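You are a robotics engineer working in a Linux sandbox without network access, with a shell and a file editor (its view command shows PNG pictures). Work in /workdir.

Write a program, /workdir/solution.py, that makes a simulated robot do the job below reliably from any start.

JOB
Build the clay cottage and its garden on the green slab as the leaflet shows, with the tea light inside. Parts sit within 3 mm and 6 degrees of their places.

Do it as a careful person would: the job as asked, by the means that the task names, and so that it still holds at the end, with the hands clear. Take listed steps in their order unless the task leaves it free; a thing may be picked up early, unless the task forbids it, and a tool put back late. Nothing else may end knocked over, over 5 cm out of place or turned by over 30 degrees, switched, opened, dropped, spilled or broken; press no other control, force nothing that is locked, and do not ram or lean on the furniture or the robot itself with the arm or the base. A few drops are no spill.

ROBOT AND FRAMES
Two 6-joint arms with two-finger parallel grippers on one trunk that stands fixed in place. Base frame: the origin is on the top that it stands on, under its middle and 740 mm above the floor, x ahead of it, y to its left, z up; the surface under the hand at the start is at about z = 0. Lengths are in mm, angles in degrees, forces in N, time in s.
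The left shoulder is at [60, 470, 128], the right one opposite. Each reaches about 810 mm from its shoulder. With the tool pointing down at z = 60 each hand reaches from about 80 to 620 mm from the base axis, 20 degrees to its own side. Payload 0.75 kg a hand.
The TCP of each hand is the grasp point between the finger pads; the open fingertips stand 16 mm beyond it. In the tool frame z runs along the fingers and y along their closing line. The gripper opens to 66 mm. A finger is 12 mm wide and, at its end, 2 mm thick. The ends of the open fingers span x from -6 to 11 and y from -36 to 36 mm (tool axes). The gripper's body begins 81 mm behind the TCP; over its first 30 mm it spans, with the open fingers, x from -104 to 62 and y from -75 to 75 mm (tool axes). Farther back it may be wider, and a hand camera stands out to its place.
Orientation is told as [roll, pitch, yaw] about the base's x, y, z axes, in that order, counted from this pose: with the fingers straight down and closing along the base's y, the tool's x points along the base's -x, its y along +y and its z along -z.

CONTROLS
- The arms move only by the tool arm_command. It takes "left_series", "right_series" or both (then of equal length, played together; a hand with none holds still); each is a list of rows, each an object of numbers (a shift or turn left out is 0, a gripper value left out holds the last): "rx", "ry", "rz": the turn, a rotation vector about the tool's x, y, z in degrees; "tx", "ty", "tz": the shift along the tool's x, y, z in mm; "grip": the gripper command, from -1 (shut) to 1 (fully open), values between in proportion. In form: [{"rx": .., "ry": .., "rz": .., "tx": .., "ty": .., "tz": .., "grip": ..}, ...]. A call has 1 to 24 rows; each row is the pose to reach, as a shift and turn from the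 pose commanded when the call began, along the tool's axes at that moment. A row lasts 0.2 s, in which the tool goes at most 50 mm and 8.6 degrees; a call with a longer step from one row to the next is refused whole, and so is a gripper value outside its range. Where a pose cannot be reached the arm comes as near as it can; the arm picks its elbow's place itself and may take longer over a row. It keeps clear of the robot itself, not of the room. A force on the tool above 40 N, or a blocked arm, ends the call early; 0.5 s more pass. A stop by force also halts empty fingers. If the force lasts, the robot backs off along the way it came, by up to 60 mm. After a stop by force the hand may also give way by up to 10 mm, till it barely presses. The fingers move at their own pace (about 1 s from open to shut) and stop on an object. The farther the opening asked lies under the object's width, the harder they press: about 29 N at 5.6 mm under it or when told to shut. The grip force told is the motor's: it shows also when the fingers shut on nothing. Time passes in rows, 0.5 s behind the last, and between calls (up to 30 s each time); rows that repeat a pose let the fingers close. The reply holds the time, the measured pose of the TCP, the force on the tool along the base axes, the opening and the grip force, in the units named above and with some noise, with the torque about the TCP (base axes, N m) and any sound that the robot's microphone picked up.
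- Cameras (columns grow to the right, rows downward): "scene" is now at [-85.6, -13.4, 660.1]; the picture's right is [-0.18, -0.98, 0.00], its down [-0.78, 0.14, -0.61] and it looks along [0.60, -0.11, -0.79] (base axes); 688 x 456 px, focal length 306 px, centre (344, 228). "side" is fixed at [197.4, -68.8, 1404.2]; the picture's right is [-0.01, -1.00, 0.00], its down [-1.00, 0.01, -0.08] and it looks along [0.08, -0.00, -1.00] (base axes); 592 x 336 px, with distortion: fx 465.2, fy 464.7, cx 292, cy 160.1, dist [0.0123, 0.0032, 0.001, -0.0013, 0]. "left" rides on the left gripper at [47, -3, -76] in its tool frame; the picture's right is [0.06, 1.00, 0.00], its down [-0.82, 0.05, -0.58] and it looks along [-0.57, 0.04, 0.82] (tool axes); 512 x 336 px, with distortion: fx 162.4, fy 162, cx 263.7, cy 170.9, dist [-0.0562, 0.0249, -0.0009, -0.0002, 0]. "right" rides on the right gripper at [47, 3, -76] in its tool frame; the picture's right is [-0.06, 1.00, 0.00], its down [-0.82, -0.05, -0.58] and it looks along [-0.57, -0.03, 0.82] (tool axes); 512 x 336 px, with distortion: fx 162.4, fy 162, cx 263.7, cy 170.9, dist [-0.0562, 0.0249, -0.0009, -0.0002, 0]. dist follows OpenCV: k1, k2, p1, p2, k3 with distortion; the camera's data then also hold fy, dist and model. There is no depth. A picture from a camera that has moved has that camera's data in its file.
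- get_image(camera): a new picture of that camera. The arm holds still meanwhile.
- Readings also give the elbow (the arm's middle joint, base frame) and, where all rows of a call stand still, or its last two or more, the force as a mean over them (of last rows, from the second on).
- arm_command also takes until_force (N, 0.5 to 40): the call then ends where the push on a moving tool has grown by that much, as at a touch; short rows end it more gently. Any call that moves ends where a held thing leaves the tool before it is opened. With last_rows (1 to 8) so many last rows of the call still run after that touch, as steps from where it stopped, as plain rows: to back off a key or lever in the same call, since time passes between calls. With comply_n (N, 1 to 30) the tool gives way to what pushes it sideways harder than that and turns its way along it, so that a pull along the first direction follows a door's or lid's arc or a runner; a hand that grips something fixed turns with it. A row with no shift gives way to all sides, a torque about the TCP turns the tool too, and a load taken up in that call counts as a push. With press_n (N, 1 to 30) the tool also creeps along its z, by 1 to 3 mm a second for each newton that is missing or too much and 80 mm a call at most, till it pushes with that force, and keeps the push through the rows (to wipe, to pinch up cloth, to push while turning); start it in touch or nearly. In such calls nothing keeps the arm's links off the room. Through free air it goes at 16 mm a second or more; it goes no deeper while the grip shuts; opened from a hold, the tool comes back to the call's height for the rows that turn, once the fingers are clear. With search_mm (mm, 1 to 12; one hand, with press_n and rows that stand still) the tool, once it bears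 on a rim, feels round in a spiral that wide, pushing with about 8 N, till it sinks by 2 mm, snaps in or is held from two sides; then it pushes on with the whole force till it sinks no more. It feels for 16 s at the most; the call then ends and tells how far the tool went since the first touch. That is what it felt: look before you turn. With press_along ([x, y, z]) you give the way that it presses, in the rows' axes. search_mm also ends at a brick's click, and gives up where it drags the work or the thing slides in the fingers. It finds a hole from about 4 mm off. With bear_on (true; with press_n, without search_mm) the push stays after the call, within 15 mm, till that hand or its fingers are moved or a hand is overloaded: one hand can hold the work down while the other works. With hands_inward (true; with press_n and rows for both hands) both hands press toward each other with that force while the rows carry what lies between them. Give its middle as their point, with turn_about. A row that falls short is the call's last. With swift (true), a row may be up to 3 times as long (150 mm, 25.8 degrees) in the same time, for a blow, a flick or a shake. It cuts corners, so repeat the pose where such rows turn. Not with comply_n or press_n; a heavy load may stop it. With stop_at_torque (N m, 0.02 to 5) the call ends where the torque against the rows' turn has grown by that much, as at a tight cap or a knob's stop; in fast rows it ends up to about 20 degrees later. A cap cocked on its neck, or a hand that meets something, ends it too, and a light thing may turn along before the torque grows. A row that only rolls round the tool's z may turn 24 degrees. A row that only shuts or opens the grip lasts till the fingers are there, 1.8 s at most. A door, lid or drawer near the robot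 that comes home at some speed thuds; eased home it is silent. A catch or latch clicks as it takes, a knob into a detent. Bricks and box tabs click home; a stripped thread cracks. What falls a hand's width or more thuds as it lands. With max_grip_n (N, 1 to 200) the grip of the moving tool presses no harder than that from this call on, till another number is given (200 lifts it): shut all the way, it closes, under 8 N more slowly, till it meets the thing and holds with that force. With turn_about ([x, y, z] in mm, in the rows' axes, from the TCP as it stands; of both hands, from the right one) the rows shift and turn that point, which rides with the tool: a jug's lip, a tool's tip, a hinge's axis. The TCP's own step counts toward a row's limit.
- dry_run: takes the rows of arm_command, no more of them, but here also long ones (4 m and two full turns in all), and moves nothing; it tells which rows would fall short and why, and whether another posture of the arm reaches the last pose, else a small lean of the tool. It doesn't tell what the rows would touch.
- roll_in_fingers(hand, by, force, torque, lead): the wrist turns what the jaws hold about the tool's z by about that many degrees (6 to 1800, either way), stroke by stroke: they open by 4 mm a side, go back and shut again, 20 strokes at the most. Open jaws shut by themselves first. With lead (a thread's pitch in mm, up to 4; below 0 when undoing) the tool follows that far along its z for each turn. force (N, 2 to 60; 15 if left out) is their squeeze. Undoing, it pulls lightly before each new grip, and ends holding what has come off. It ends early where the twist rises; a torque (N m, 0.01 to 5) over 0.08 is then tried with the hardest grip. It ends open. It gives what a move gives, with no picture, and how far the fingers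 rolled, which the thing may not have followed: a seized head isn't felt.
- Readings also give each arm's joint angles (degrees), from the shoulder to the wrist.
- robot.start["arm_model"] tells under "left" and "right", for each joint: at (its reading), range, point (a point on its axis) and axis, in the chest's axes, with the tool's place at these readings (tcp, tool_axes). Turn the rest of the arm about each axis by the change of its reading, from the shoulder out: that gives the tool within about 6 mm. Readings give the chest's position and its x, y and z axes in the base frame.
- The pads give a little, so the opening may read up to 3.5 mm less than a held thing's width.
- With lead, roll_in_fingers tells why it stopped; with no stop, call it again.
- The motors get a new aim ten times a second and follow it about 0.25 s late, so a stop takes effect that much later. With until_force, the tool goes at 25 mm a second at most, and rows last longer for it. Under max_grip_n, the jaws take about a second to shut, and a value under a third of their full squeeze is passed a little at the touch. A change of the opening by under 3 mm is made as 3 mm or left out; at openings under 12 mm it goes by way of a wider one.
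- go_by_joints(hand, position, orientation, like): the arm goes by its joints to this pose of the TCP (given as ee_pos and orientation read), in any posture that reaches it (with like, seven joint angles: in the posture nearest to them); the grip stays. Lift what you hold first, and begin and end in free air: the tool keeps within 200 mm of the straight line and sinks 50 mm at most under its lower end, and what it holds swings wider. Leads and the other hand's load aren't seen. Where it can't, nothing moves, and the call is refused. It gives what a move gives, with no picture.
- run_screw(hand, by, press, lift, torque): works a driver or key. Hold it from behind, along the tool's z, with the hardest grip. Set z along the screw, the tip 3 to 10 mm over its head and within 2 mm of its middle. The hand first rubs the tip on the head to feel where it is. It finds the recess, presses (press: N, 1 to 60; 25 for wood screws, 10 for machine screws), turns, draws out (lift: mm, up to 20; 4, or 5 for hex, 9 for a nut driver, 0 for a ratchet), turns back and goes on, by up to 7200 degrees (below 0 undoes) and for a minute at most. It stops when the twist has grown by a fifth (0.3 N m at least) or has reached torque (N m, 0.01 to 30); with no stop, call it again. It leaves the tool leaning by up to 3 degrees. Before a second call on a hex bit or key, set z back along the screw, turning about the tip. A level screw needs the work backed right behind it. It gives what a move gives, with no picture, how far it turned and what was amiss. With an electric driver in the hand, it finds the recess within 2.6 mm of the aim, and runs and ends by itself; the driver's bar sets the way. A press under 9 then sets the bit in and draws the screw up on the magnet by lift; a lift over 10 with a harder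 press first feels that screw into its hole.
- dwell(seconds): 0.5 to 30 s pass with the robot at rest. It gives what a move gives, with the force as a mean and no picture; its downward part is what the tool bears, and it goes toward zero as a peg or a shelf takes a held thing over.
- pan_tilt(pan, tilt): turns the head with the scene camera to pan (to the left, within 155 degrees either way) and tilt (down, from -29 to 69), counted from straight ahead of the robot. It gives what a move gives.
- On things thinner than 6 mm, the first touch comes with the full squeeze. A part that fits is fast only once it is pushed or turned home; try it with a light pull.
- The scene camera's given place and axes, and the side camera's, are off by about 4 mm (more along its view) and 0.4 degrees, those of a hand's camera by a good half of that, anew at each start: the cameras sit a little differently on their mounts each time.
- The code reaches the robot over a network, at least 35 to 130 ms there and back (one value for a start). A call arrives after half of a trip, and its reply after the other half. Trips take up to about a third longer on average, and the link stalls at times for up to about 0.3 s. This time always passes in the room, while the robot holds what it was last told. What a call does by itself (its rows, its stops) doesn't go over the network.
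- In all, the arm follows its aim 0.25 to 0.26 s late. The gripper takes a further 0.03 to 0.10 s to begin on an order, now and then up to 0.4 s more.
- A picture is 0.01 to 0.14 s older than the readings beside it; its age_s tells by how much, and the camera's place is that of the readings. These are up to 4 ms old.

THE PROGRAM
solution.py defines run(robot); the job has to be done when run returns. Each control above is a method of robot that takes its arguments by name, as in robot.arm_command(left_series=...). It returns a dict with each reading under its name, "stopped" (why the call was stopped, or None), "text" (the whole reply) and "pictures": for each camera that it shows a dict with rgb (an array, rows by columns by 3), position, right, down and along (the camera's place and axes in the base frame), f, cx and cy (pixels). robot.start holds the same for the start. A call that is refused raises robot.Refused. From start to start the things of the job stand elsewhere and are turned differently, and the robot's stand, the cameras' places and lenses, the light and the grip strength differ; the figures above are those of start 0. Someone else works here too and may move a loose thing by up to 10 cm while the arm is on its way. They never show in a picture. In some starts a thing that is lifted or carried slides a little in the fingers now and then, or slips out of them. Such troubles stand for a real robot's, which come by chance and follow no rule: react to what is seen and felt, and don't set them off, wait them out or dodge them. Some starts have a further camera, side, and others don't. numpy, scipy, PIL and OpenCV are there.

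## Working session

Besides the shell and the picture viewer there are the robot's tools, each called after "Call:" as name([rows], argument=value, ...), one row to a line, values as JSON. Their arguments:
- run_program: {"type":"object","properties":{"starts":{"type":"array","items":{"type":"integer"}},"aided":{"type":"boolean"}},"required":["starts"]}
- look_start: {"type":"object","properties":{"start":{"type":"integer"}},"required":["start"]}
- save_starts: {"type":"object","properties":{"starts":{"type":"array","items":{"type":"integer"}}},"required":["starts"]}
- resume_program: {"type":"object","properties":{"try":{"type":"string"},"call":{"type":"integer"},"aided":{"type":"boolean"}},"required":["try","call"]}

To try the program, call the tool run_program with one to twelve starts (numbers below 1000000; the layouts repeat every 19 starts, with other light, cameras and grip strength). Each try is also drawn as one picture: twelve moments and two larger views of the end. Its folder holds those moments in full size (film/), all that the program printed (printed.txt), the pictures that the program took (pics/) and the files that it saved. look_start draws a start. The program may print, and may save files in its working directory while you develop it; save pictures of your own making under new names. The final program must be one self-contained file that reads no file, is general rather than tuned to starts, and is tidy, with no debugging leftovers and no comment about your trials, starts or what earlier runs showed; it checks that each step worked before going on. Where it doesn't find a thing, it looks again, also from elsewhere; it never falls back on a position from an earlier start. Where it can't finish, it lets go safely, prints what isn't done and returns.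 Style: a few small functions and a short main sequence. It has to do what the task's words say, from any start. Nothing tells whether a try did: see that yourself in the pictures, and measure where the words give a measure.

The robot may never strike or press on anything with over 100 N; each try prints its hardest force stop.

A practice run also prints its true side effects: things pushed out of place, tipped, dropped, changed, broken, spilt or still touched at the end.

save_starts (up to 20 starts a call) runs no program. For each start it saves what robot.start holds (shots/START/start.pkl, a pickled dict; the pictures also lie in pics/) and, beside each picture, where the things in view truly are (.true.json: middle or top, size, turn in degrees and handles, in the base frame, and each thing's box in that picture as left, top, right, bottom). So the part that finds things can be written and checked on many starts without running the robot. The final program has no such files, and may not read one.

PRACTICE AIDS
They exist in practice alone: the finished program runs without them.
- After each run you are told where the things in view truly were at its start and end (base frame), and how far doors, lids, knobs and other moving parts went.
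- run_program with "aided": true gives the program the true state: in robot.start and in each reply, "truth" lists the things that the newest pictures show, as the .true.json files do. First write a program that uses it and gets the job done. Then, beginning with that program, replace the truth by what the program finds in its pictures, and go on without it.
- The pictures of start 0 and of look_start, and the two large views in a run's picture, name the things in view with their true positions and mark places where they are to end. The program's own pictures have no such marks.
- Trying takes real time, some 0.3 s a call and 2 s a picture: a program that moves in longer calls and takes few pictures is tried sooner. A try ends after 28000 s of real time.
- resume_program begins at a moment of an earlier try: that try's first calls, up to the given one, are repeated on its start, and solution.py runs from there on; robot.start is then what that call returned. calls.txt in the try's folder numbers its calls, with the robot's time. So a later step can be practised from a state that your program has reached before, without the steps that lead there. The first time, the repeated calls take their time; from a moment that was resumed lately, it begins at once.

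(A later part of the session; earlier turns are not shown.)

```bash
cd /workdir; python3 -c "
import json
for s in range(10,20):
    d=json.load(open(f'shots/{s}/pics/000_scene.true.json'))
    print('start',s)
    print('   ', '; '.join(f\"{x['name'].split()[-1]} {[int(c) for c in x['centre']]} {int(x['yaw'])} {x['tilt']}\" for x in d['things']))
"; python3 -c "import mujoco; print(mujoco.__version__)"
```

```text
start 10
    slab [354, 18, 19] -77 0; light [208, -103, 26] 163 0; wall [476, 230, 46] -90 0; wall [421, 230, 46] -90 0; door [256, 230, 42] -90 0; wall [366, 230, 57] -90 0; wall [311, 230, 57] -90 0; roof [456, -210, 41] -90 0; chimney [511, -394, 25] 139 0; trunk [446, -385, 44] -90 0; crown [341, -200, 30] -90 0; fence [381, -355, 36] -90 0; toadstool [253, -157, 27] 25 0; toadstool [188, -393, 9] 97 71; toadstool [195, -234, 18] 11 0; rack [371, 230, 18] -90 0
start 11
    slab [361, 0, 19] -90 0; light [266, -207, 26] 136 0; wall [476, 230, 46] -90 0; wall [421, 230, 46] -90 0; door [256, 230, 42] -90 0; wall [366, 230, 57] -90 0; wall [311, 230, 57] -90 0; roof [456, -210, 41] -90 0; chimney [509, -430, 25] 105 0; trunk [446, -385, 44] -90 0; crown [341, -200, 30] -90 0; fence [381, -355, 36] -90 0; toadstool [285, -142, 27] -40 0; toadstool [181, -177, 18] 109 0; toadstool [178, -397, 18] -38 0; rack [371, 230, 18] -90 0
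start 12
    slab [401, -31, 19] -173 0; light [172, 4, 17] -134 0; wall [476, 180, 46] -90 0; wall [421, 180, 46] -90 0; door [256, 180, 42] -90 0; wall [366, 180, 57] -90 0; wall [311, 180, 57] -90 0; roof [467, -223, 41] -103 0; chimney [417, -513, 16] 26 0; trunk [446, -435, 44] -90 0; crown [341, -250, 30] -90 0; fence [381, -405, 36] -90 0; toadstool [230, -105, 27] 69 0; toadstool [229, -315, 27] -143 0; toadstool [188, -347, 18] 4 0; rack [371, 180, 18] -90 0
start 13
    slab [368, 18, 19] -75 0; light [220, -26, 26] 33 0; wall [476, 230, 46] -90 0; wall [421, 230, 46] -90 0; door [256, 230, 42] -90 0; wall [366, 230, 57] -90 0; wall [311, 230, 57] -90 0; roof [456, -210, 41] -90 0; chimney [522, -337, 25] 60 0; trunk [446, -385, 44] -90 0; crown [341, -200, 30] -90 0; fence [381, -355, 36] -90 0; toadstool [175, -220, 18] 58 0; toadstool [261, -225, 27] -105 0; toadstool [193, -137, 18] -161 0; rack [371, 230, 18] -90 0
start 14
    slab [378, -58, 19] -95 0; light [227, -102, 26] 38 0; wall [476, 180, 46] -90 0; wall [421, 180, 46] -90 0; door [256, 180, 42] -90 0; wall [366, 180, 57] -90 0; wall [311, 180, 57] -90 0; roof [456, -260, 41] -90 0; chimney [378, -533, 16] -12 0; trunk [446, -435, 44] -90 0; crown [341, -250, 30] -90 0; fence [381, -405, 36] -90 0; toadstool [177, -381, 18] 7 0; toadstool [209, -449, 27] -16 0; toadstool [164, -330, 18] 170 0; board [371, -50, 5] -90 0
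start 15
    slab [325, 8, 19] -63 0; light [64, -181, 17] 96 0; wall [426, 230, 46] -90 0; wall [371, 230, 46] -90 0; door [206, 230, 42] -90 0; wall [316, 230, 57] -90 0; wall [261, 230, 57] -90 0; roof [406, -210, 41] -90 0; chimney [435, -463, 10] 172 90; trunk [396, -385, 44] -90 0; crown [291, -200, 30] -90 0; fence [331, -355, 36] -90 0; toadstool [158, -306, 27] 35 0; toadstool [220, -216, 27] 118 0; toadstool [276, -355, 33] -90 0; board [321, 0, 5] -90 0
start 16
    slab [361, 0, 19] -90 0; light [239, 11, 26] 11 0; wall [476, 230, 46] -90 0; wall [421, 230, 46] -90 0; door [256, 230, 42] -90 0; wall [366, 230, 57] -90 0; wall [311, 230, 57] -90 0; roof [456, -210, 41] -90 0; chimney [568, -326, 10] -92 90; trunk [446, -385, 44] -90 0; crown [341, -200, 30] -90 0; fence [381, -355, 36] -90 0; toadstool [172, -202, 18] 35 0; toadstool [253, -221, 27] -173 0; toadstool [170, -321, 18] -50 0; board [371, 0, 5] -90 0
start 17
    slab [404, 17, 19] -179 0; light [152, -215, 17] 31 0; wall [476, 230, 46] -90 0; wall [421, 230, 46] -90 0; door [256, 230, 42] -90 0; wall [366, 230, 57] -90 0; wall [311, 230, 57] -90 0; roof [456, -210, 41] -90 0; chimney [566, -435, 10] 105 90; trunk [446, -385, 44] -90 0; crown [341, -200, 30] -90 0; fence [381, -355, 36] -90 0; toadstool [248, -46, 27] 0 0; toadstool [210, -328, 27] -142 0; toadstool [189, -270, 18] 81 0; rack [371, 230, 18] -90 0
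start 18
    slab [363, -51, 19] -173 0; light [73, -134, 17] -115 0; wall [426, 180, 46] -90 0; wall [371, 180, 46] -90 0; door [206, 180, 42] -90 0; wall [316, 180, 57] -90 0; wall [261, 180, 57] -90 0; roof [406, -260, 41] -90 0; chimney [511, -326, 16] 113 0; trunk [396, -435, 44] -90 0; crown [291, -250, 30] -90 0; fence [331, -405, 36] -90 0; toadstool [142, -138, 18] -118 0; toadstool [137, -288, 9] -101 71; toadstool [276, -405, 33] -90 0; rack [321, 180, 18] -90 0
start 19
    slab [401, -7, 19] -96 0; light [268, 23, 26] -106 0; wall [476, 230, 46] -90 0; wall [421, 230, 46] -90 0; door [256, 230, 42] -90 0; wall [366, 230, 57] -90 0; wall [311, 230, 57] -90 0; roof [456, -210, 41] -90 0; chimney [534, -340, 25] 136 0; trunk [446, -385, 44] -90 0; crown [341, -200, 30] -90 0; fence [381, -355, 36] -90 0; toadstool [220, -264, 27] 65 0; toadstool [176, -380, 18] 153 0; toadstool [171, -231, 18] -147 0; board [371, 0, 5] -90 0
3.10.0
```

View /workdir/v/sc0.png

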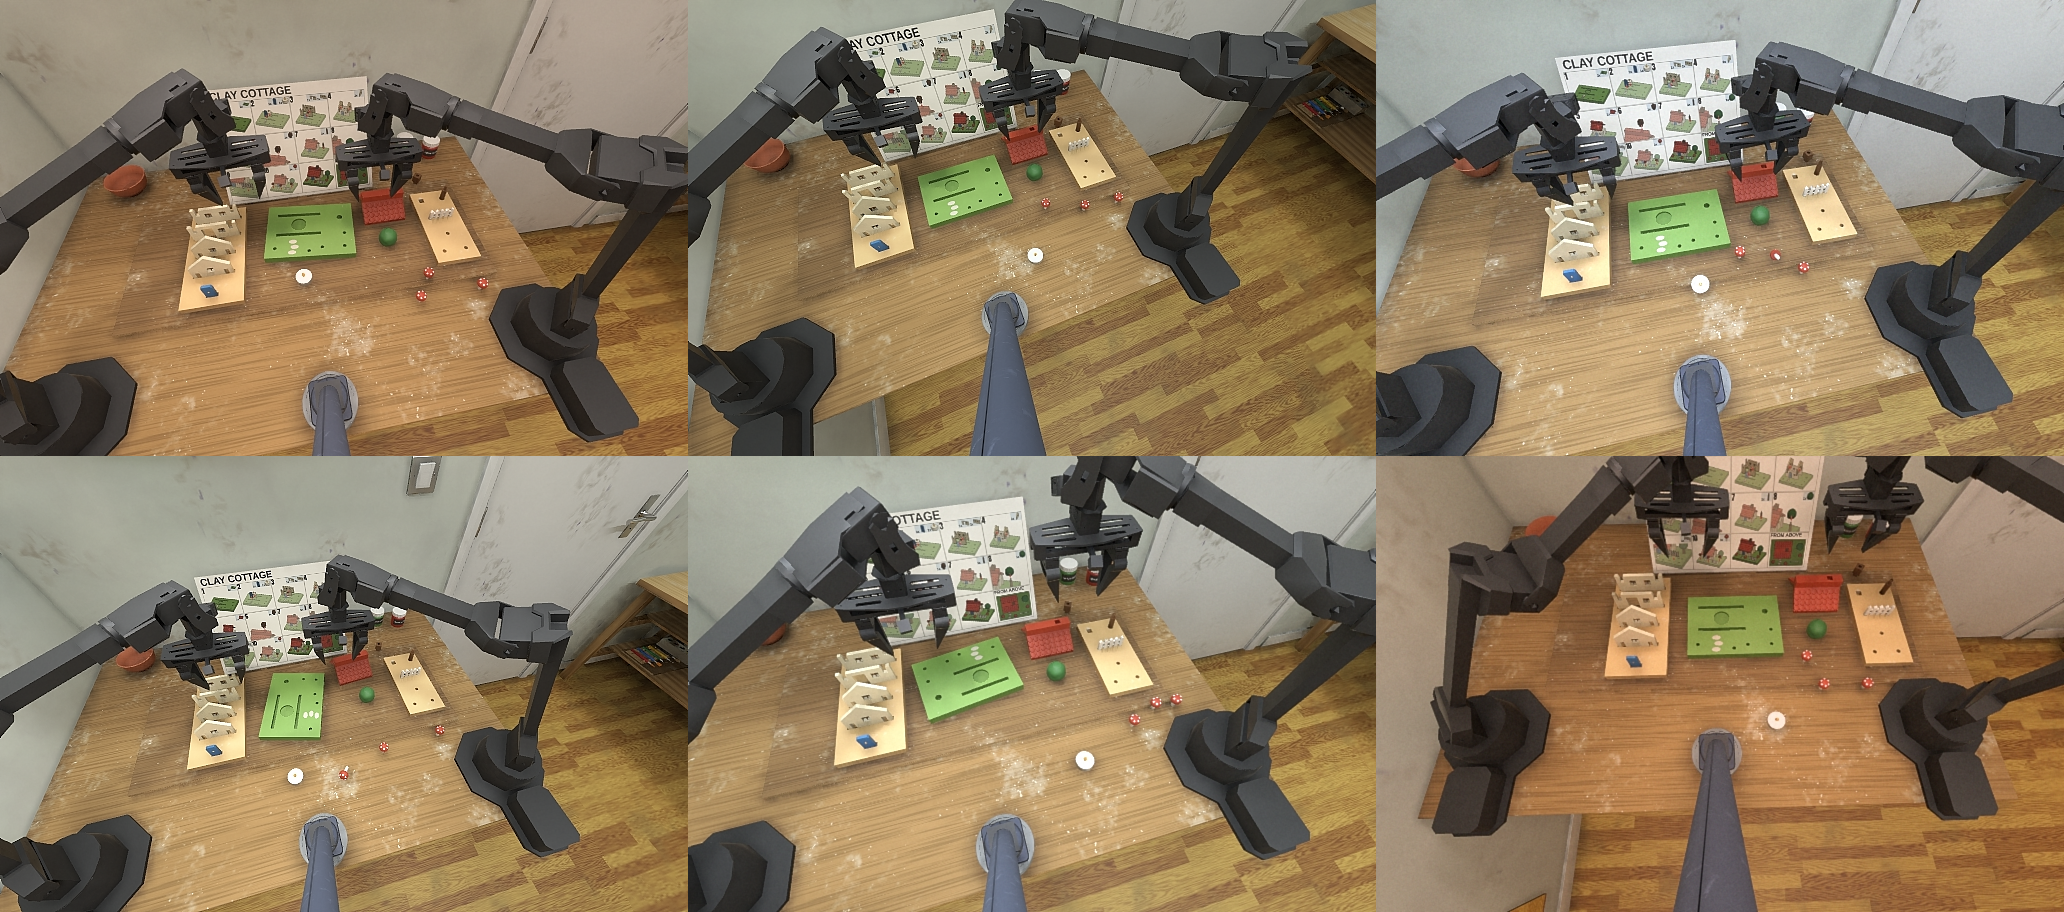

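View /workdir/v/sc6.png

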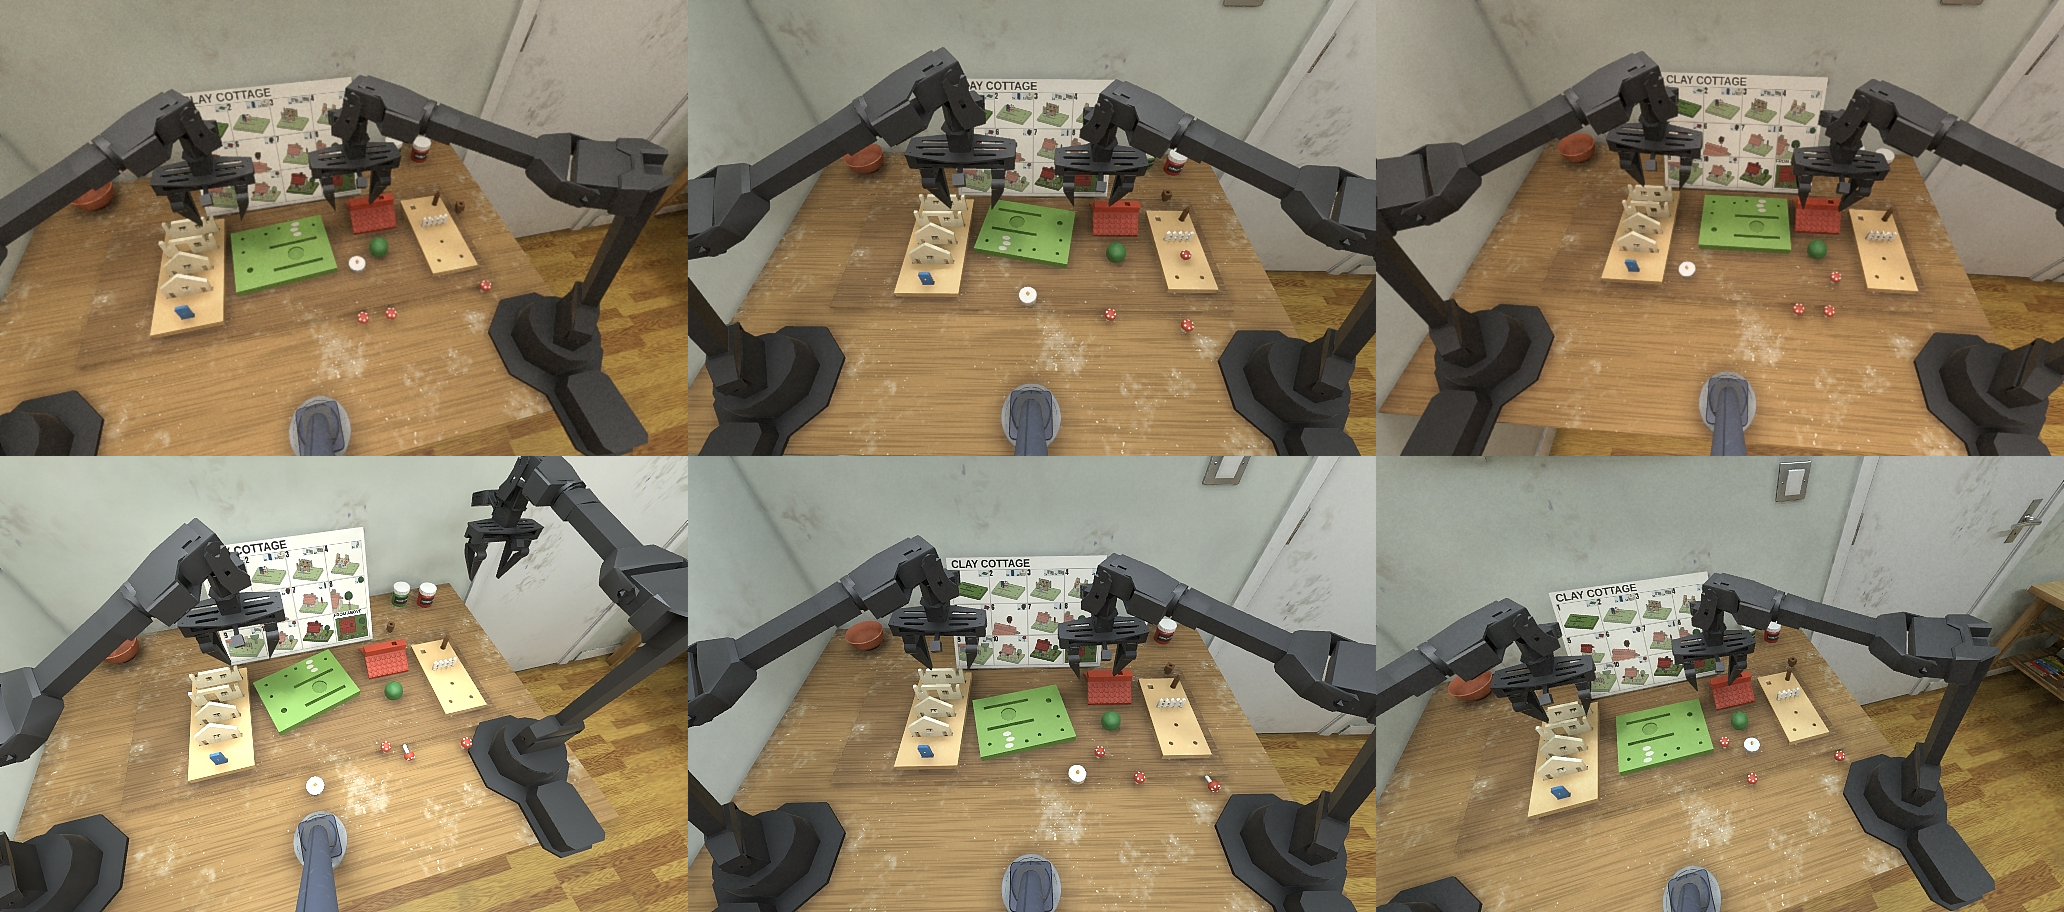

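View /workdir/v/sc12.png

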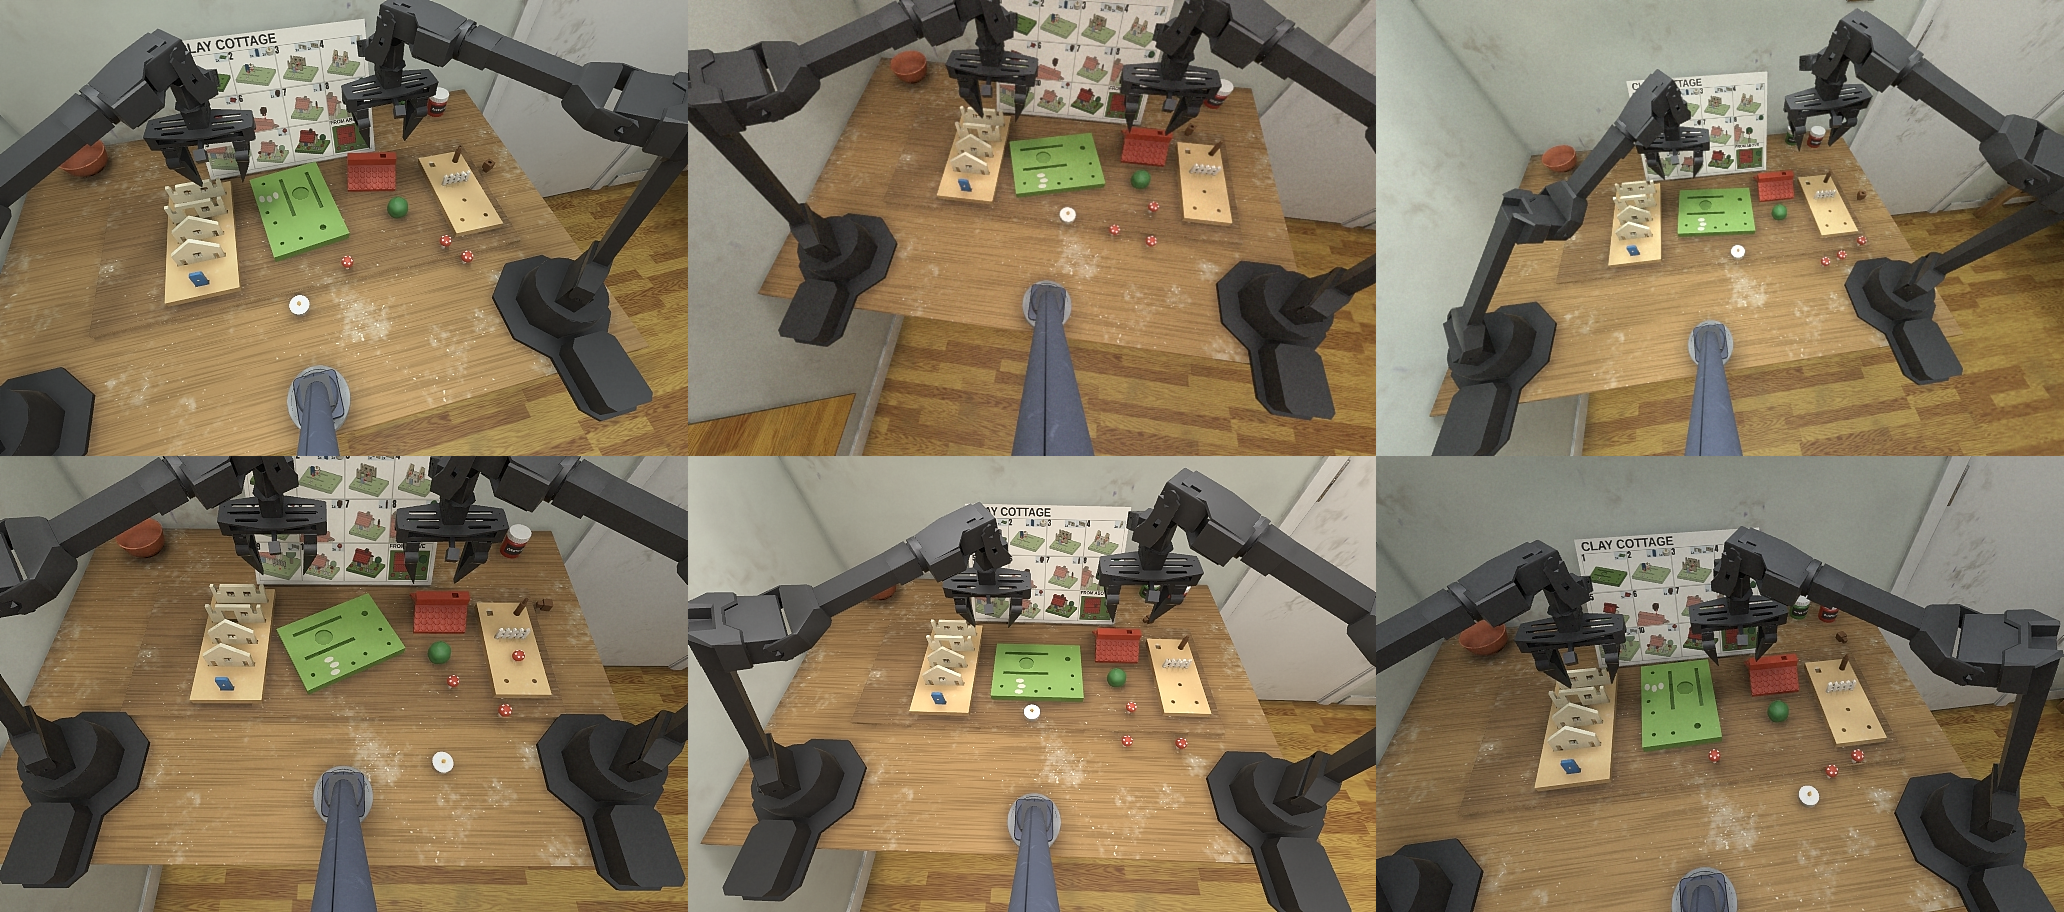

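```bash
cd /workdir; cat > solution.py <<'EOF'
import numpy as np, time, pickle
from scipy.spatial.transform import Rotation as Rot
R0=np.diag([-1.,1,-1])
def ori(r,p,y): return Rot.from_euler('xyz',[r,p,y],degrees=True).as_matrix()@R0
class Arm:
    def __init__(s,robot,h):
        s.r=robot;s.h=h;st=robot.start
        s.p=np.array(st[h+'_ee_pos']);s.R=ori(*st[h+'_orientation'])
    def go(s,p,R,step=30,hold=2,**kw):
        d=s.R.T@(np.array(p,float)-s.p);rv=Rot.from_matrix(s.R.T@R).as_rotvec(degrees=True)
        n=max(1,int(np.ceil(max(np.linalg.norm(d)/step,np.linalg.norm(rv)/8))))
        rows=[dict(zip(('tx','ty','tz','rx','ry','rz'),map(float,np.r_[d,rv]*min(1,(i+1)/n)))) for i in range(n+hold)]
        t=time.time()
        o=s.r.arm_command(**{s.h+'_series':rows},**kw)
        s.p=np.array(p,float);s.R=R
        print(s.h,'cmd',p,'got',o[s.h+'_ee_pos'],o[s.h+'_orientation'],o[s.h+'_contact_force'],o['stopped'],list(o['pictures']),round(time.time()-t,2),o['t'])
        return o
def run(robot):
    print([a for a in dir(robot) if not a.startswith('_')])
    L=Arm(robot,'left');R=Arm(robot,'right')
    o=R.go([300,-330,260],ori(0,0,0))
    print(o['text']); print(o.keys())
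    for y,z in ((130,290),(-40,290),(130,200),(-40,200),(130,150),(-40,150)):
        x=520+(z-150)*0.4
        o=L.go([x,y,z],ori(0,-60,0))
        t=time.time()
        o=robot.get_image(camera='left'); print(time.time()-t)
    print(o['text']); print(o.keys())
    print(o.get('truth'))
    robot.get_image(camera='scene')
EOF
```

```text
(no output)
```

Call:
run_program(starts=[1], aided=true)

```text
start 1: the program ran to its end; ended at 16 s after 14 calls; force stops 0; side effects: none; picture: runs/002_start1/film.png
truly, at the start (base frame, mm): green clay garden slab middle [361.0, 0.0, 19.0], turned -90.0 degrees; battery tea light middle [111.0, -113.0, 17.0], turned 173.0 degrees; cottage back wall middle [476.0, 230.0, 46.0], turned -90.0 degrees; cottage doorway wall middle [421.0, 230.0, 46.0], turned -90.0 degrees; blue clay door middle [256.0, 230.0, 42.0], turned -90.0 degrees; cottage gable wall middle [366.0, 230.0, 57.0], turned -90.0 degrees; cottage gable wall middle [311.0, 230.0, 57.0], turned -90.0 degrees; red clay roof middle [456.0, -210.0, 41.0], turned -90.0 degrees; square clay chimney middle [498.0, -341.0, 25.0], turned 131.0 degrees; clay tree trunk middle [446.0, -385.0, 44.0], turned -90.0 degrees; clay tree crown middle [341.0, -200.0, 30.0], turned -90.0 degrees; white clay fence middle [381.0, -355.0, 36.0], turned -90.0 degrees; red clay toadstool middle [231.0, -189.0, 27.0], turned 133.0 degrees; red clay toadstool middle [183.0, -382.0, 18.0], turned 33.0 degrees; red clay toadstool middle [194.0, -287.0, 18.0], turned 105.0 degrees; cottage ware board middle [371.0, 0.0, 5.0], turned -90.0 degrees
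truly, at the end (base frame, mm): green clay garden slab middle [361.0, 0.0, 19.0], turned -90.0 degrees; battery tea light middle [111.0, -113.0, 17.0], turned 173.0 degrees; cottage back wall middle [476.0, 230.0, 46.0], turned -90.0 degrees; cottage doorway wall middle [421.0, 230.0, 46.0], turned -90.0 degrees; blue clay door middle [256.0, 230.0, 42.0], turned -90.0 degrees; cottage gable wall middle [366.0, 230.0, 57.0], turned -90.0 degrees; cottage gable wall middle [311.0, 230.0, 57.0], turned -90.0 degrees; red clay roof middle [456.0, -210.0, 41.0], turned -90.0 degrees; square clay chimney middle [498.0, -341.0, 25.0], turned 131.0 degrees; clay tree trunk middle [446.0, -385.0, 44.0], turned -90.0 degrees; clay tree crown middle [341.0, -200.0, 30.0], turned -90.0 degrees; white clay fence middle [381.0, -355.0, 36.0], turned -90.0 degrees; red clay toadstool middle [231.0, -189.0, 27.0], turned 133.0 degrees; red clay toadstool middle [183.0, -382.0, 18.0], turned 33.0 degrees; red clay toadstool middle [194.0, -287.0, 18.0], turned 105.0 degrees; clay cottage leaflet middle [649.0, -12.0, 133.0], turned -91.0 degrees
 [520.0, -40, 150] got [517.4, 46.5, 152.0] [-0.7, -59.8, 0.4] [-4.4, 5.3, -0.2] None [] 2.35 16.1
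0.9482440948486328
taken
dict_keys(['stopped', 'text', 'taken', 'truth', 'pictures'])
[{'name': 'green clay garden slab', 'centre': [361.0, 0.0, 19.0], 'size': [225.0, 165.0, 20.0], 'yaw': -90.0, 'tilt': 0, 'foot_top_z': [9.0, 29.0]}, {'name': 'battery tea light', 'centre': [111.0, -113.0, 17.0], 'size': [38.0, 38.0, 34.0], 'yaw': 173.0, 'tilt': 0, 'foot_top_z': [0.0, 34.0]}, {'name': 'cottage back wall', 'centre': [476.0, 230.0, 46.0], 'size': [114.0, 8.0, 62.0], 'yaw': -90.0, 'tilt': 0, 'foot_top_z': [15.0, 77.0]}, {'name': 'cottage doorway wall', 'centre': [421.0, 230.0, 46.0], 'size': [114.0, 8.0, 62.0], 'yaw': -90.0, 'tilt': 0, 'foot_top_z': [15.0, 77.0]}, {'name': 'blue clay door', 'centre': [256.0, 230.0, 42.0], 'size': [24.0, 8.0, 54.0], 'yaw': -90.0, 'tilt': 0, 'foot_top_z': [15.0, 70.0]}, {'name': 'cottage gable wall', 'centre': [366.0, 230.0, 57.0], 'size': [92.0, 8.0, 85.0], 'yaw': -90.0, 'tilt': 0, 'foot_top_z': [15.0, 100.0]}, {'name': 'cottage gable wall', 'centre': [311.0, 230.0, 57.0], 'size': [92.0, 8.0, 85.0], 'yaw': -90.0, 'tilt': 0, 'foot_top_z': [15.0, 100.0]}, {'name': 'red clay roof', 'centre': [456.0, -210.0, 41.0], 'size': [113.0, 108.0, 64.0], 'yaw': -90.0, 'tilt': 0, 'foot_top_z': [9.0, 73.0]}, {'name': 'square clay chimney', 'centre': [498.0, -341.0, 25.0], 'size': [20.0, 20.0, 32.0], 'yaw': 131.0, 'tilt': 0, 'foot_top_z': [9.0, 41.0]}, {'name': 'clay tree trunk', 'centre': [446.0, -385.0, 44.0], 'size': [14.0, 14.0, 62.0], 'yaw': -90.0, 'tilt': 0, 'foot_top_z': [13.0, 75.0]}, {'name': 'clay tree crown', 'centre': [341.0, -200.0, 30.0], 'size': [46.0, 46.0, 42.0], 'yaw': -90.0, 'tilt': 0, 'foot_top_z': [9.0, 51.0]}, {'name': 'white clay fence', 'centre': [381.0, -355.0, 36.0], 'size': [64.0, 8.0, 42.0], 'yaw': -90.0, 'tilt': 0, 'foot_top_z':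 [15.0, 57.0]}, {'name': 'red clay toadstool', 'centre': [231.0, -189.0, 27.0], 'size': [23.0, 23.0, 37.0], 'yaw': 133.0, 'tilt': 0, 'foot_top_z': [9.0, 46.0]}, {'name': 'red clay toadstool', 'centre': [183.0, -382.0, 18.0], 'size': [23.0, 23.0, 37.0], 'yaw': 33.0, 'tilt': 0, 'foot_top_z': [0.0, 37.0]}, {'name': 'red clay toadstool', 'centre': [194.0, -287.0, 18.0], 'size': [23.0, 23.0, 37.0], 'yaw': 105.0, 'tilt': 0, 'foot_top_z': [0.0, 37.0]}, {'name': 'clay cottage leaflet', 'centre': [649.0, -12.0, 133.0], 'size': [420.0, 193.0, 265.0], 'yaw': -91.0, 'tilt': 0, 'foot_top_z': [0.0, 265.0]}]
```

```bash
cd /workdir; ls -R runs/002_start1 | head -60; cut -c1-400 runs/002_start1/printed.txt; cat runs/002_start1/calls.txt | cut -c1-200
```

```text
runs/002_start1:
calls.txt
film
film.png
pics
printed.txt
solution.py

runs/002_start1/film:
00_0s.png
01_0s.png
02_5s.png
03_5s.png
04_5s.png
05_12s.png
06_12s.png
07_16s.png
08_16s.png
09_16s.png
10_16s.png
11_16s.png

runs/002_start1/pics:
000_left.json
000_left.png
000_right.json
000_right.png
000_scene.json
000_scene.png
000_side.json
000_side.png
003_left.json
003_left.png
006_left.json
006_left.png
008_left.json
008_left.png
011_left.json
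011_left.png
013_left.json
013_left.png
015_left.json
015_left.png
016_scene.json
016_scene.png
['Refused', 'start']
right cmd [300, -330, 260] got [298.8, -327.7, 259.8] [0.4, 0.0, -0.2] [3.2, 2.2, 2.7] None [] 2.04 2.2
t: 2.2
left_ee_pos: [337.7, 100.3, 223.2]
left_orientation: [0.7, 0.5, -0.3]
left_contact_force: [-1.3, 1.5, -1.6]
left_mean force: [-1.27, 1.51, -1.36]
left_ft_torque: [-0.14, -0.08, -0.01]
left_gripper_width: 65.9
left_gripper_force: 0.1
left_joint angles: [53.1, 22.1, 0.0, 60.3, 0.1, 98.5, 52.8]
left_elbow: [161.0, 336.1, 383.0]
right_ee_pos: [298.8, -327.7, 259.8]
right_orientation: [0.4, 0.0, -0.2]
right_contact_force: [3.2, 2.2, 2.7]
right_mean force: [3.06, 1.8, 1.82]
right_ft_torque: [-0.01, -0.01, -0.02]
right_gripper_width: 65.9
right_gripper_force: 0.1
right_joint angles: [30.6, -15.3, 0.0, 100.2, 0.4, 94.9, 30.7]
right_elbow: [41.1, -480.8, 433.2]
right joints allow a turn about the tool's z of: [140.0, -200.0]
chest position: [0.0, -0.0, 128.1]
chest axes: [[1.0, 0.0, 0.0], [0.0, 1.0, 0.0], [0.0, 0.0, 1.0]]
head pan, tilt: [-20.8, 63.9]
dict_keys(['stopped', 'text', 't', 'left_ee_pos', 'left_orientation', 'left_contact_force', 'left_mean force', 'left_ft_torque', 'left_gripper_width', 'left_gripper_force', 'left_joint angles', 'left_elbow', 'right_ee_pos', 'right_orientation', 'right_contact_force', 'right_mean force', 'right_ft_torque', 'right_gripper_width', 'right_gripper_force', 'right_joint angles', 'right_elbow', "right joi
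left cmd [576.0, 130, 290] got [573.3, 130.9, 296.8] [-0.5, -59.7, 0.7] [-2.0, 2.1, 0.9] None [] 2.5 5.0
1.0101516246795654
left cmd [576.0, -40, 290] got [574.8, 45.6, 288.4] [0.9, -59.5, -0.7] [-1.8, 0.8, 0.0] None [] 2.37 6.6
1.0038108825683594
left cmd [540.0, 130, 200] got [539.2, 216.0, 191.3] [0.3, -59.0, -0.1] [4.6, -4.3, -0.1] None [] 2.49 9.3
0.959618330001831
left cmd [540.0, -40, 200] got [537.2, 44.4, 201.7] [-0.7, -59.8, 0.5] [-3.8, 5.3, -1.5] None [] 1.96 11.6
1.334641695022583
left cmd [520.0, 130, 150] got [521.0, 215.7, 142.3] [0.3, -59.2, 0.0] [3.2, -4.0, -1.5] None [] 2.24 13.8
0.9392745494842529
left cmd [520.0, -40, 150] got [517.4, 46.5, 152.0] [-0.7, -59.8, 0.4] [-4.4, 5.3, -0.2] None [] 2.35 16.1
0.9482440948486328
taken
dict_keys(['stopped', 'text', 'taken', 'truth', 'pictures'])
[{'name': 'green clay garden slab', 'centre': [361.0, 0.0, 19.0], 'size': [225.0, 165.0, 20.0], 'yaw': -90.0, 'tilt': 0, 'foot_top_z': [9.0, 29.0]}, {'name': 'battery tea light', 'centre': [111.0, -113.0, 17.0], 'size': [38.0, 38.0, 34.0], 'yaw': 173.0, 'tilt': 0, 'foot_top_z': [0.0, 34.0]}, {'name': 'cottage back wall', 'centre': [476.0, 230.0, 46.0], 'size': [114.0, 8.0, 62.0], 'yaw': -90.0, 'ti
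1 2.2 s arm_command
2 5.0 s arm_command
3 5.0 s get_image
4 6.6 s arm_command
5 6.7 s get_image
6 9.3 s arm_command
7 9.4 s get_image
8 11.6 s arm_command
9 11.7 s get_image
10 13.8 s arm_command
11 13.9 s get_image
12 16.1 s arm_command
13 16.2 s get_image
14 16.2 s get_image
```

View /workdir/runs/002_start1/film.png

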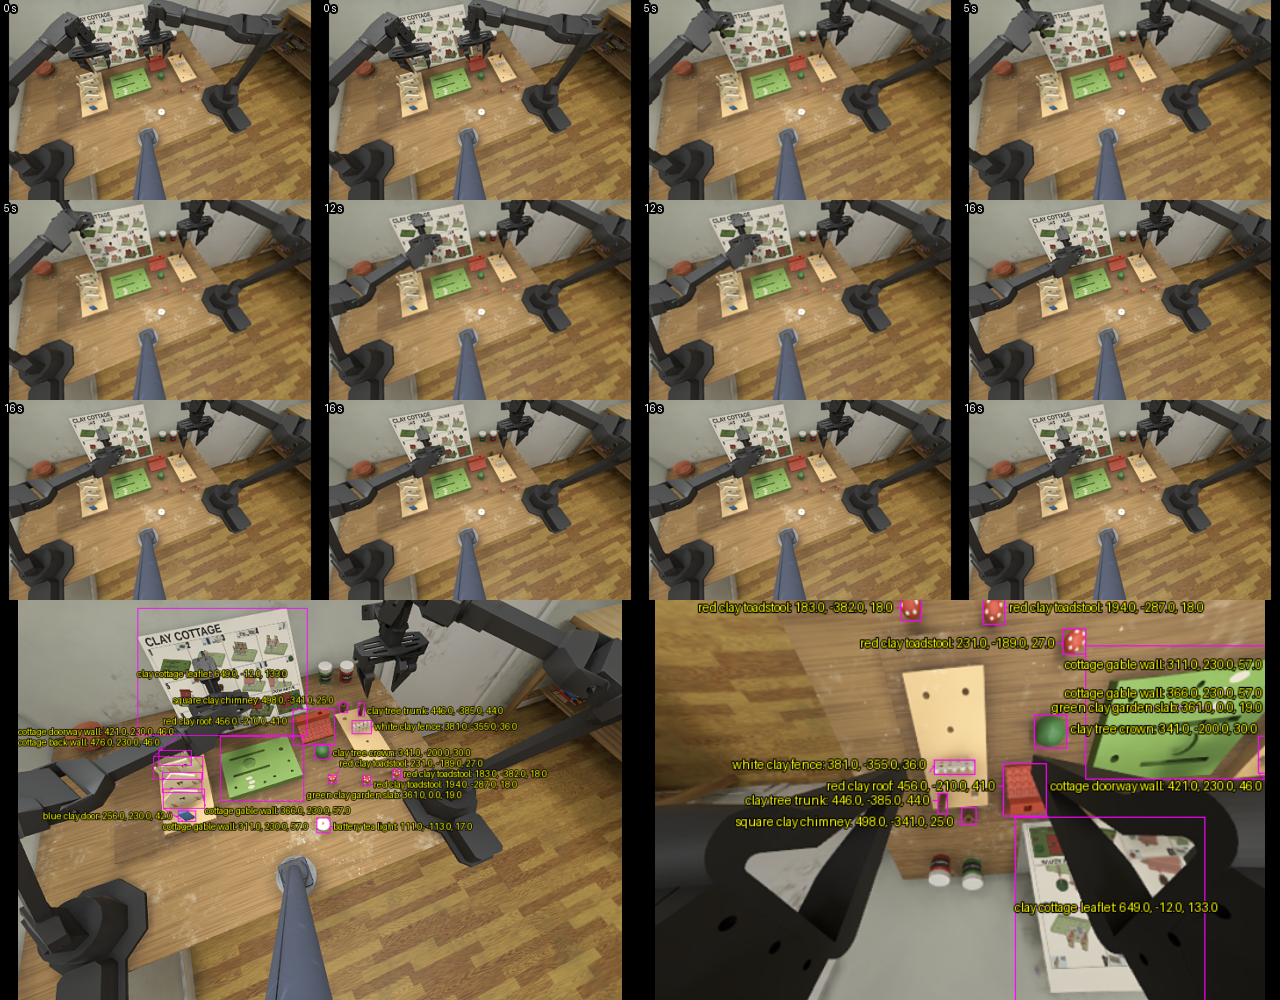

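```bash
cd /workdir; cat > mont.py <<'EOF'
import sys,cv2,numpy as np
def mont(files,out,cols=3,scale=1.0,rot=False,crop=None):
    ims=[]
    for f in files:
        im=cv2.imread(f) if isinstance(f,str) else f
        if crop: im=im[crop[1]:crop[3],crop[0]:crop[2]]
        if rot: im=im[::-1,::-1]
        im=cv2.resize(im,None,fx=scale,fy=scale,interpolation=cv2.INTER_CUBIC if scale>=1 else cv2.INTER_AREA)
        if isinstance(f,str): cv2.putText(im,f.split('/')[-1][:-4],(3,14),0,0.5,(0,255,255),1)
        ims.append(im)
    h=max(i.shape[0] for i in ims);w=max(i.shape[1] for i in ims)
    ims=[cv2.copyMakeBorder(i,0,h-i.shape[0],0,w-i.shape[1],0) for i in ims]
    cols=min(cols,len(ims))
    while len(ims)%cols: ims.append(ims[0]*0)
    cv2.imwrite(out,np.vstack([np.hstack(ims[i:i+cols]) for i in range(0,len(ims),cols)]))
if __name__=='__main__':
    import argparse
    a=argparse.ArgumentParser();a.add_argument('files',nargs='+');a.add_argument('-o',default='v/m.png');a.add_argument('-c',type=int,default=3);a.add_argument('-s',type=float,default=1);a.add_argument('-r',action='store_true');a.add_argument('--crop',type=int,nargs=4)
    a=a.parse_args();mont(a.files,a.o,a.c,a.s,a.r,a.crop)
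EOF
python3 mont.py runs/002_start1/pics/0{03,06,11,15}_left.png -c 2 -s 1.8 -r
```

```text
(no output)
```

View /workdir/v/m.png

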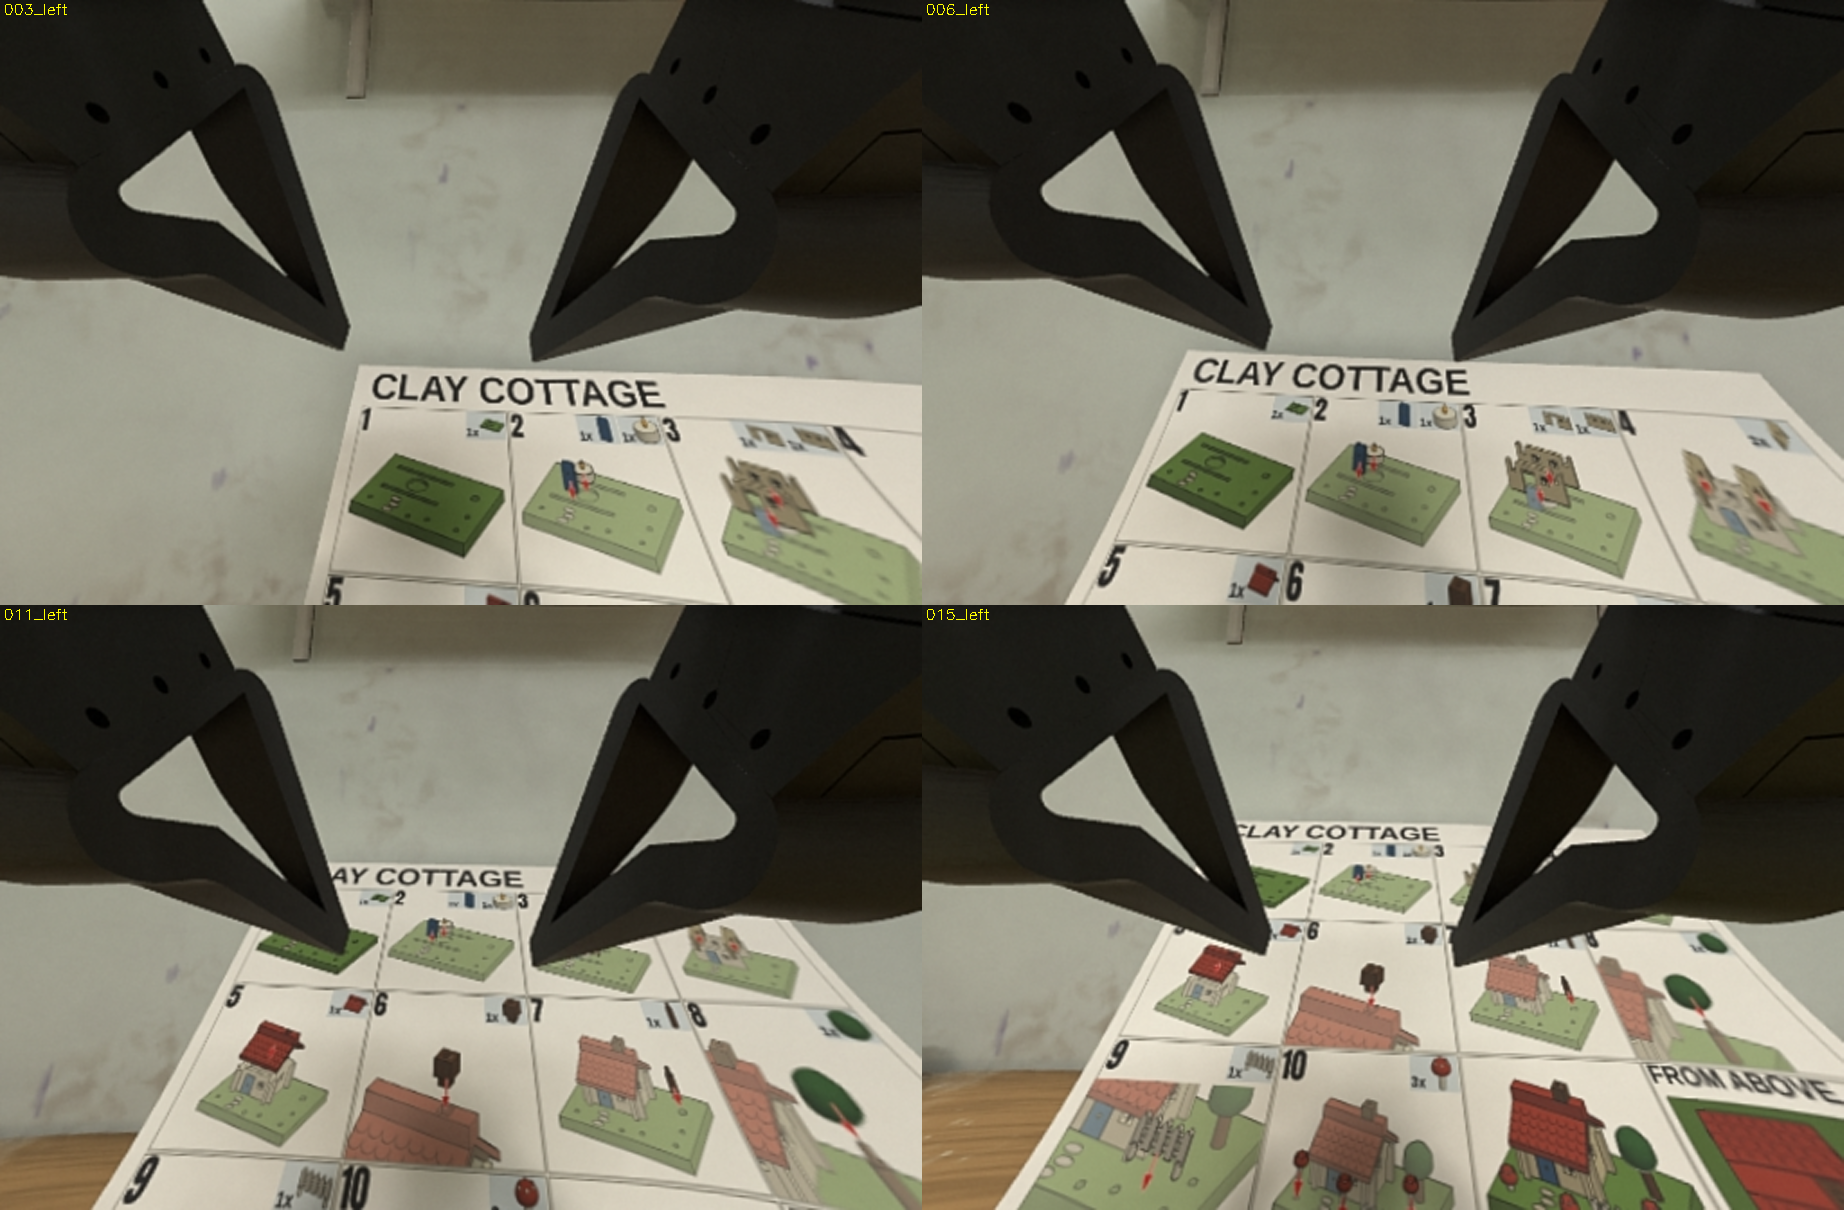

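```bash
cd /workdir; python3 mont.py runs/002_start1/pics/016_scene.png -s 3 --crop 130 0 480 290; cat runs/002_start1/pics/016_scene.json; python3 -c "
import pickle,numpy as np
for s in (0,4,9):
  d=pickle.load(open(f'shots/{s}/start.pkl','rb'))
  for h in ('left','right'):
    m=d['arm_model'][h];P=np.array(m['point']+[m['tcp']]);print(h,m['at'],np.linalg.norm(np.diff(P,axis=0),axis=1).round(2), np.linalg.norm(P[7]-P[5]))
"
```

```text
{"position": [-101.5, -22.2, 646.0], "right": [-0.3547, -0.935, 0.0], "down": [-0.8399, 0.3186, -0.4394], "along": [0.4108, -0.1558, -0.8983], "f": 267.9, "cx": 344.0, "cy": 228.0, "age_s": 0.052}left [52.06, 18.33, 0.0, 59.54, 0.03, 103.1, 51.75] [ 48.     0.   305.91 199.97  99.99 104.71  95.01] 199.7279649923866
right [51.29, 12.42, 0.0, 74.47, 0.05, 94.07, 50.91] [ 48.     0.   305.87 200.05 100.02 104.81  95.01] 199.82775082555477
left [61.4, 24.73, 0.0, 46.82, 0.08, 109.46, 61.08] [ 48.     0.   305.89 199.93 100.02 104.82  94.92] 199.7306436178485
right [49.36, 2.11, 0.0, 70.68, 0.03, 108.08, 49.16] [ 48.     0.   305.87 199.94 100.01 104.81  95.01] 199.82212089756226
left [61.52, 26.48, 0.0, 44.17, 0.02, 110.27, 61.25] [ 48.     0.   305.86 200.05  99.97 104.71  95.01] 199.72526129661213
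right [-0.18, -3.48, 0.0, 87.15, 0.02, 97.1, -0.18] [ 48.     0.   305.89 200.01 100.02 104.81  95.01] 199.81694122371104
```

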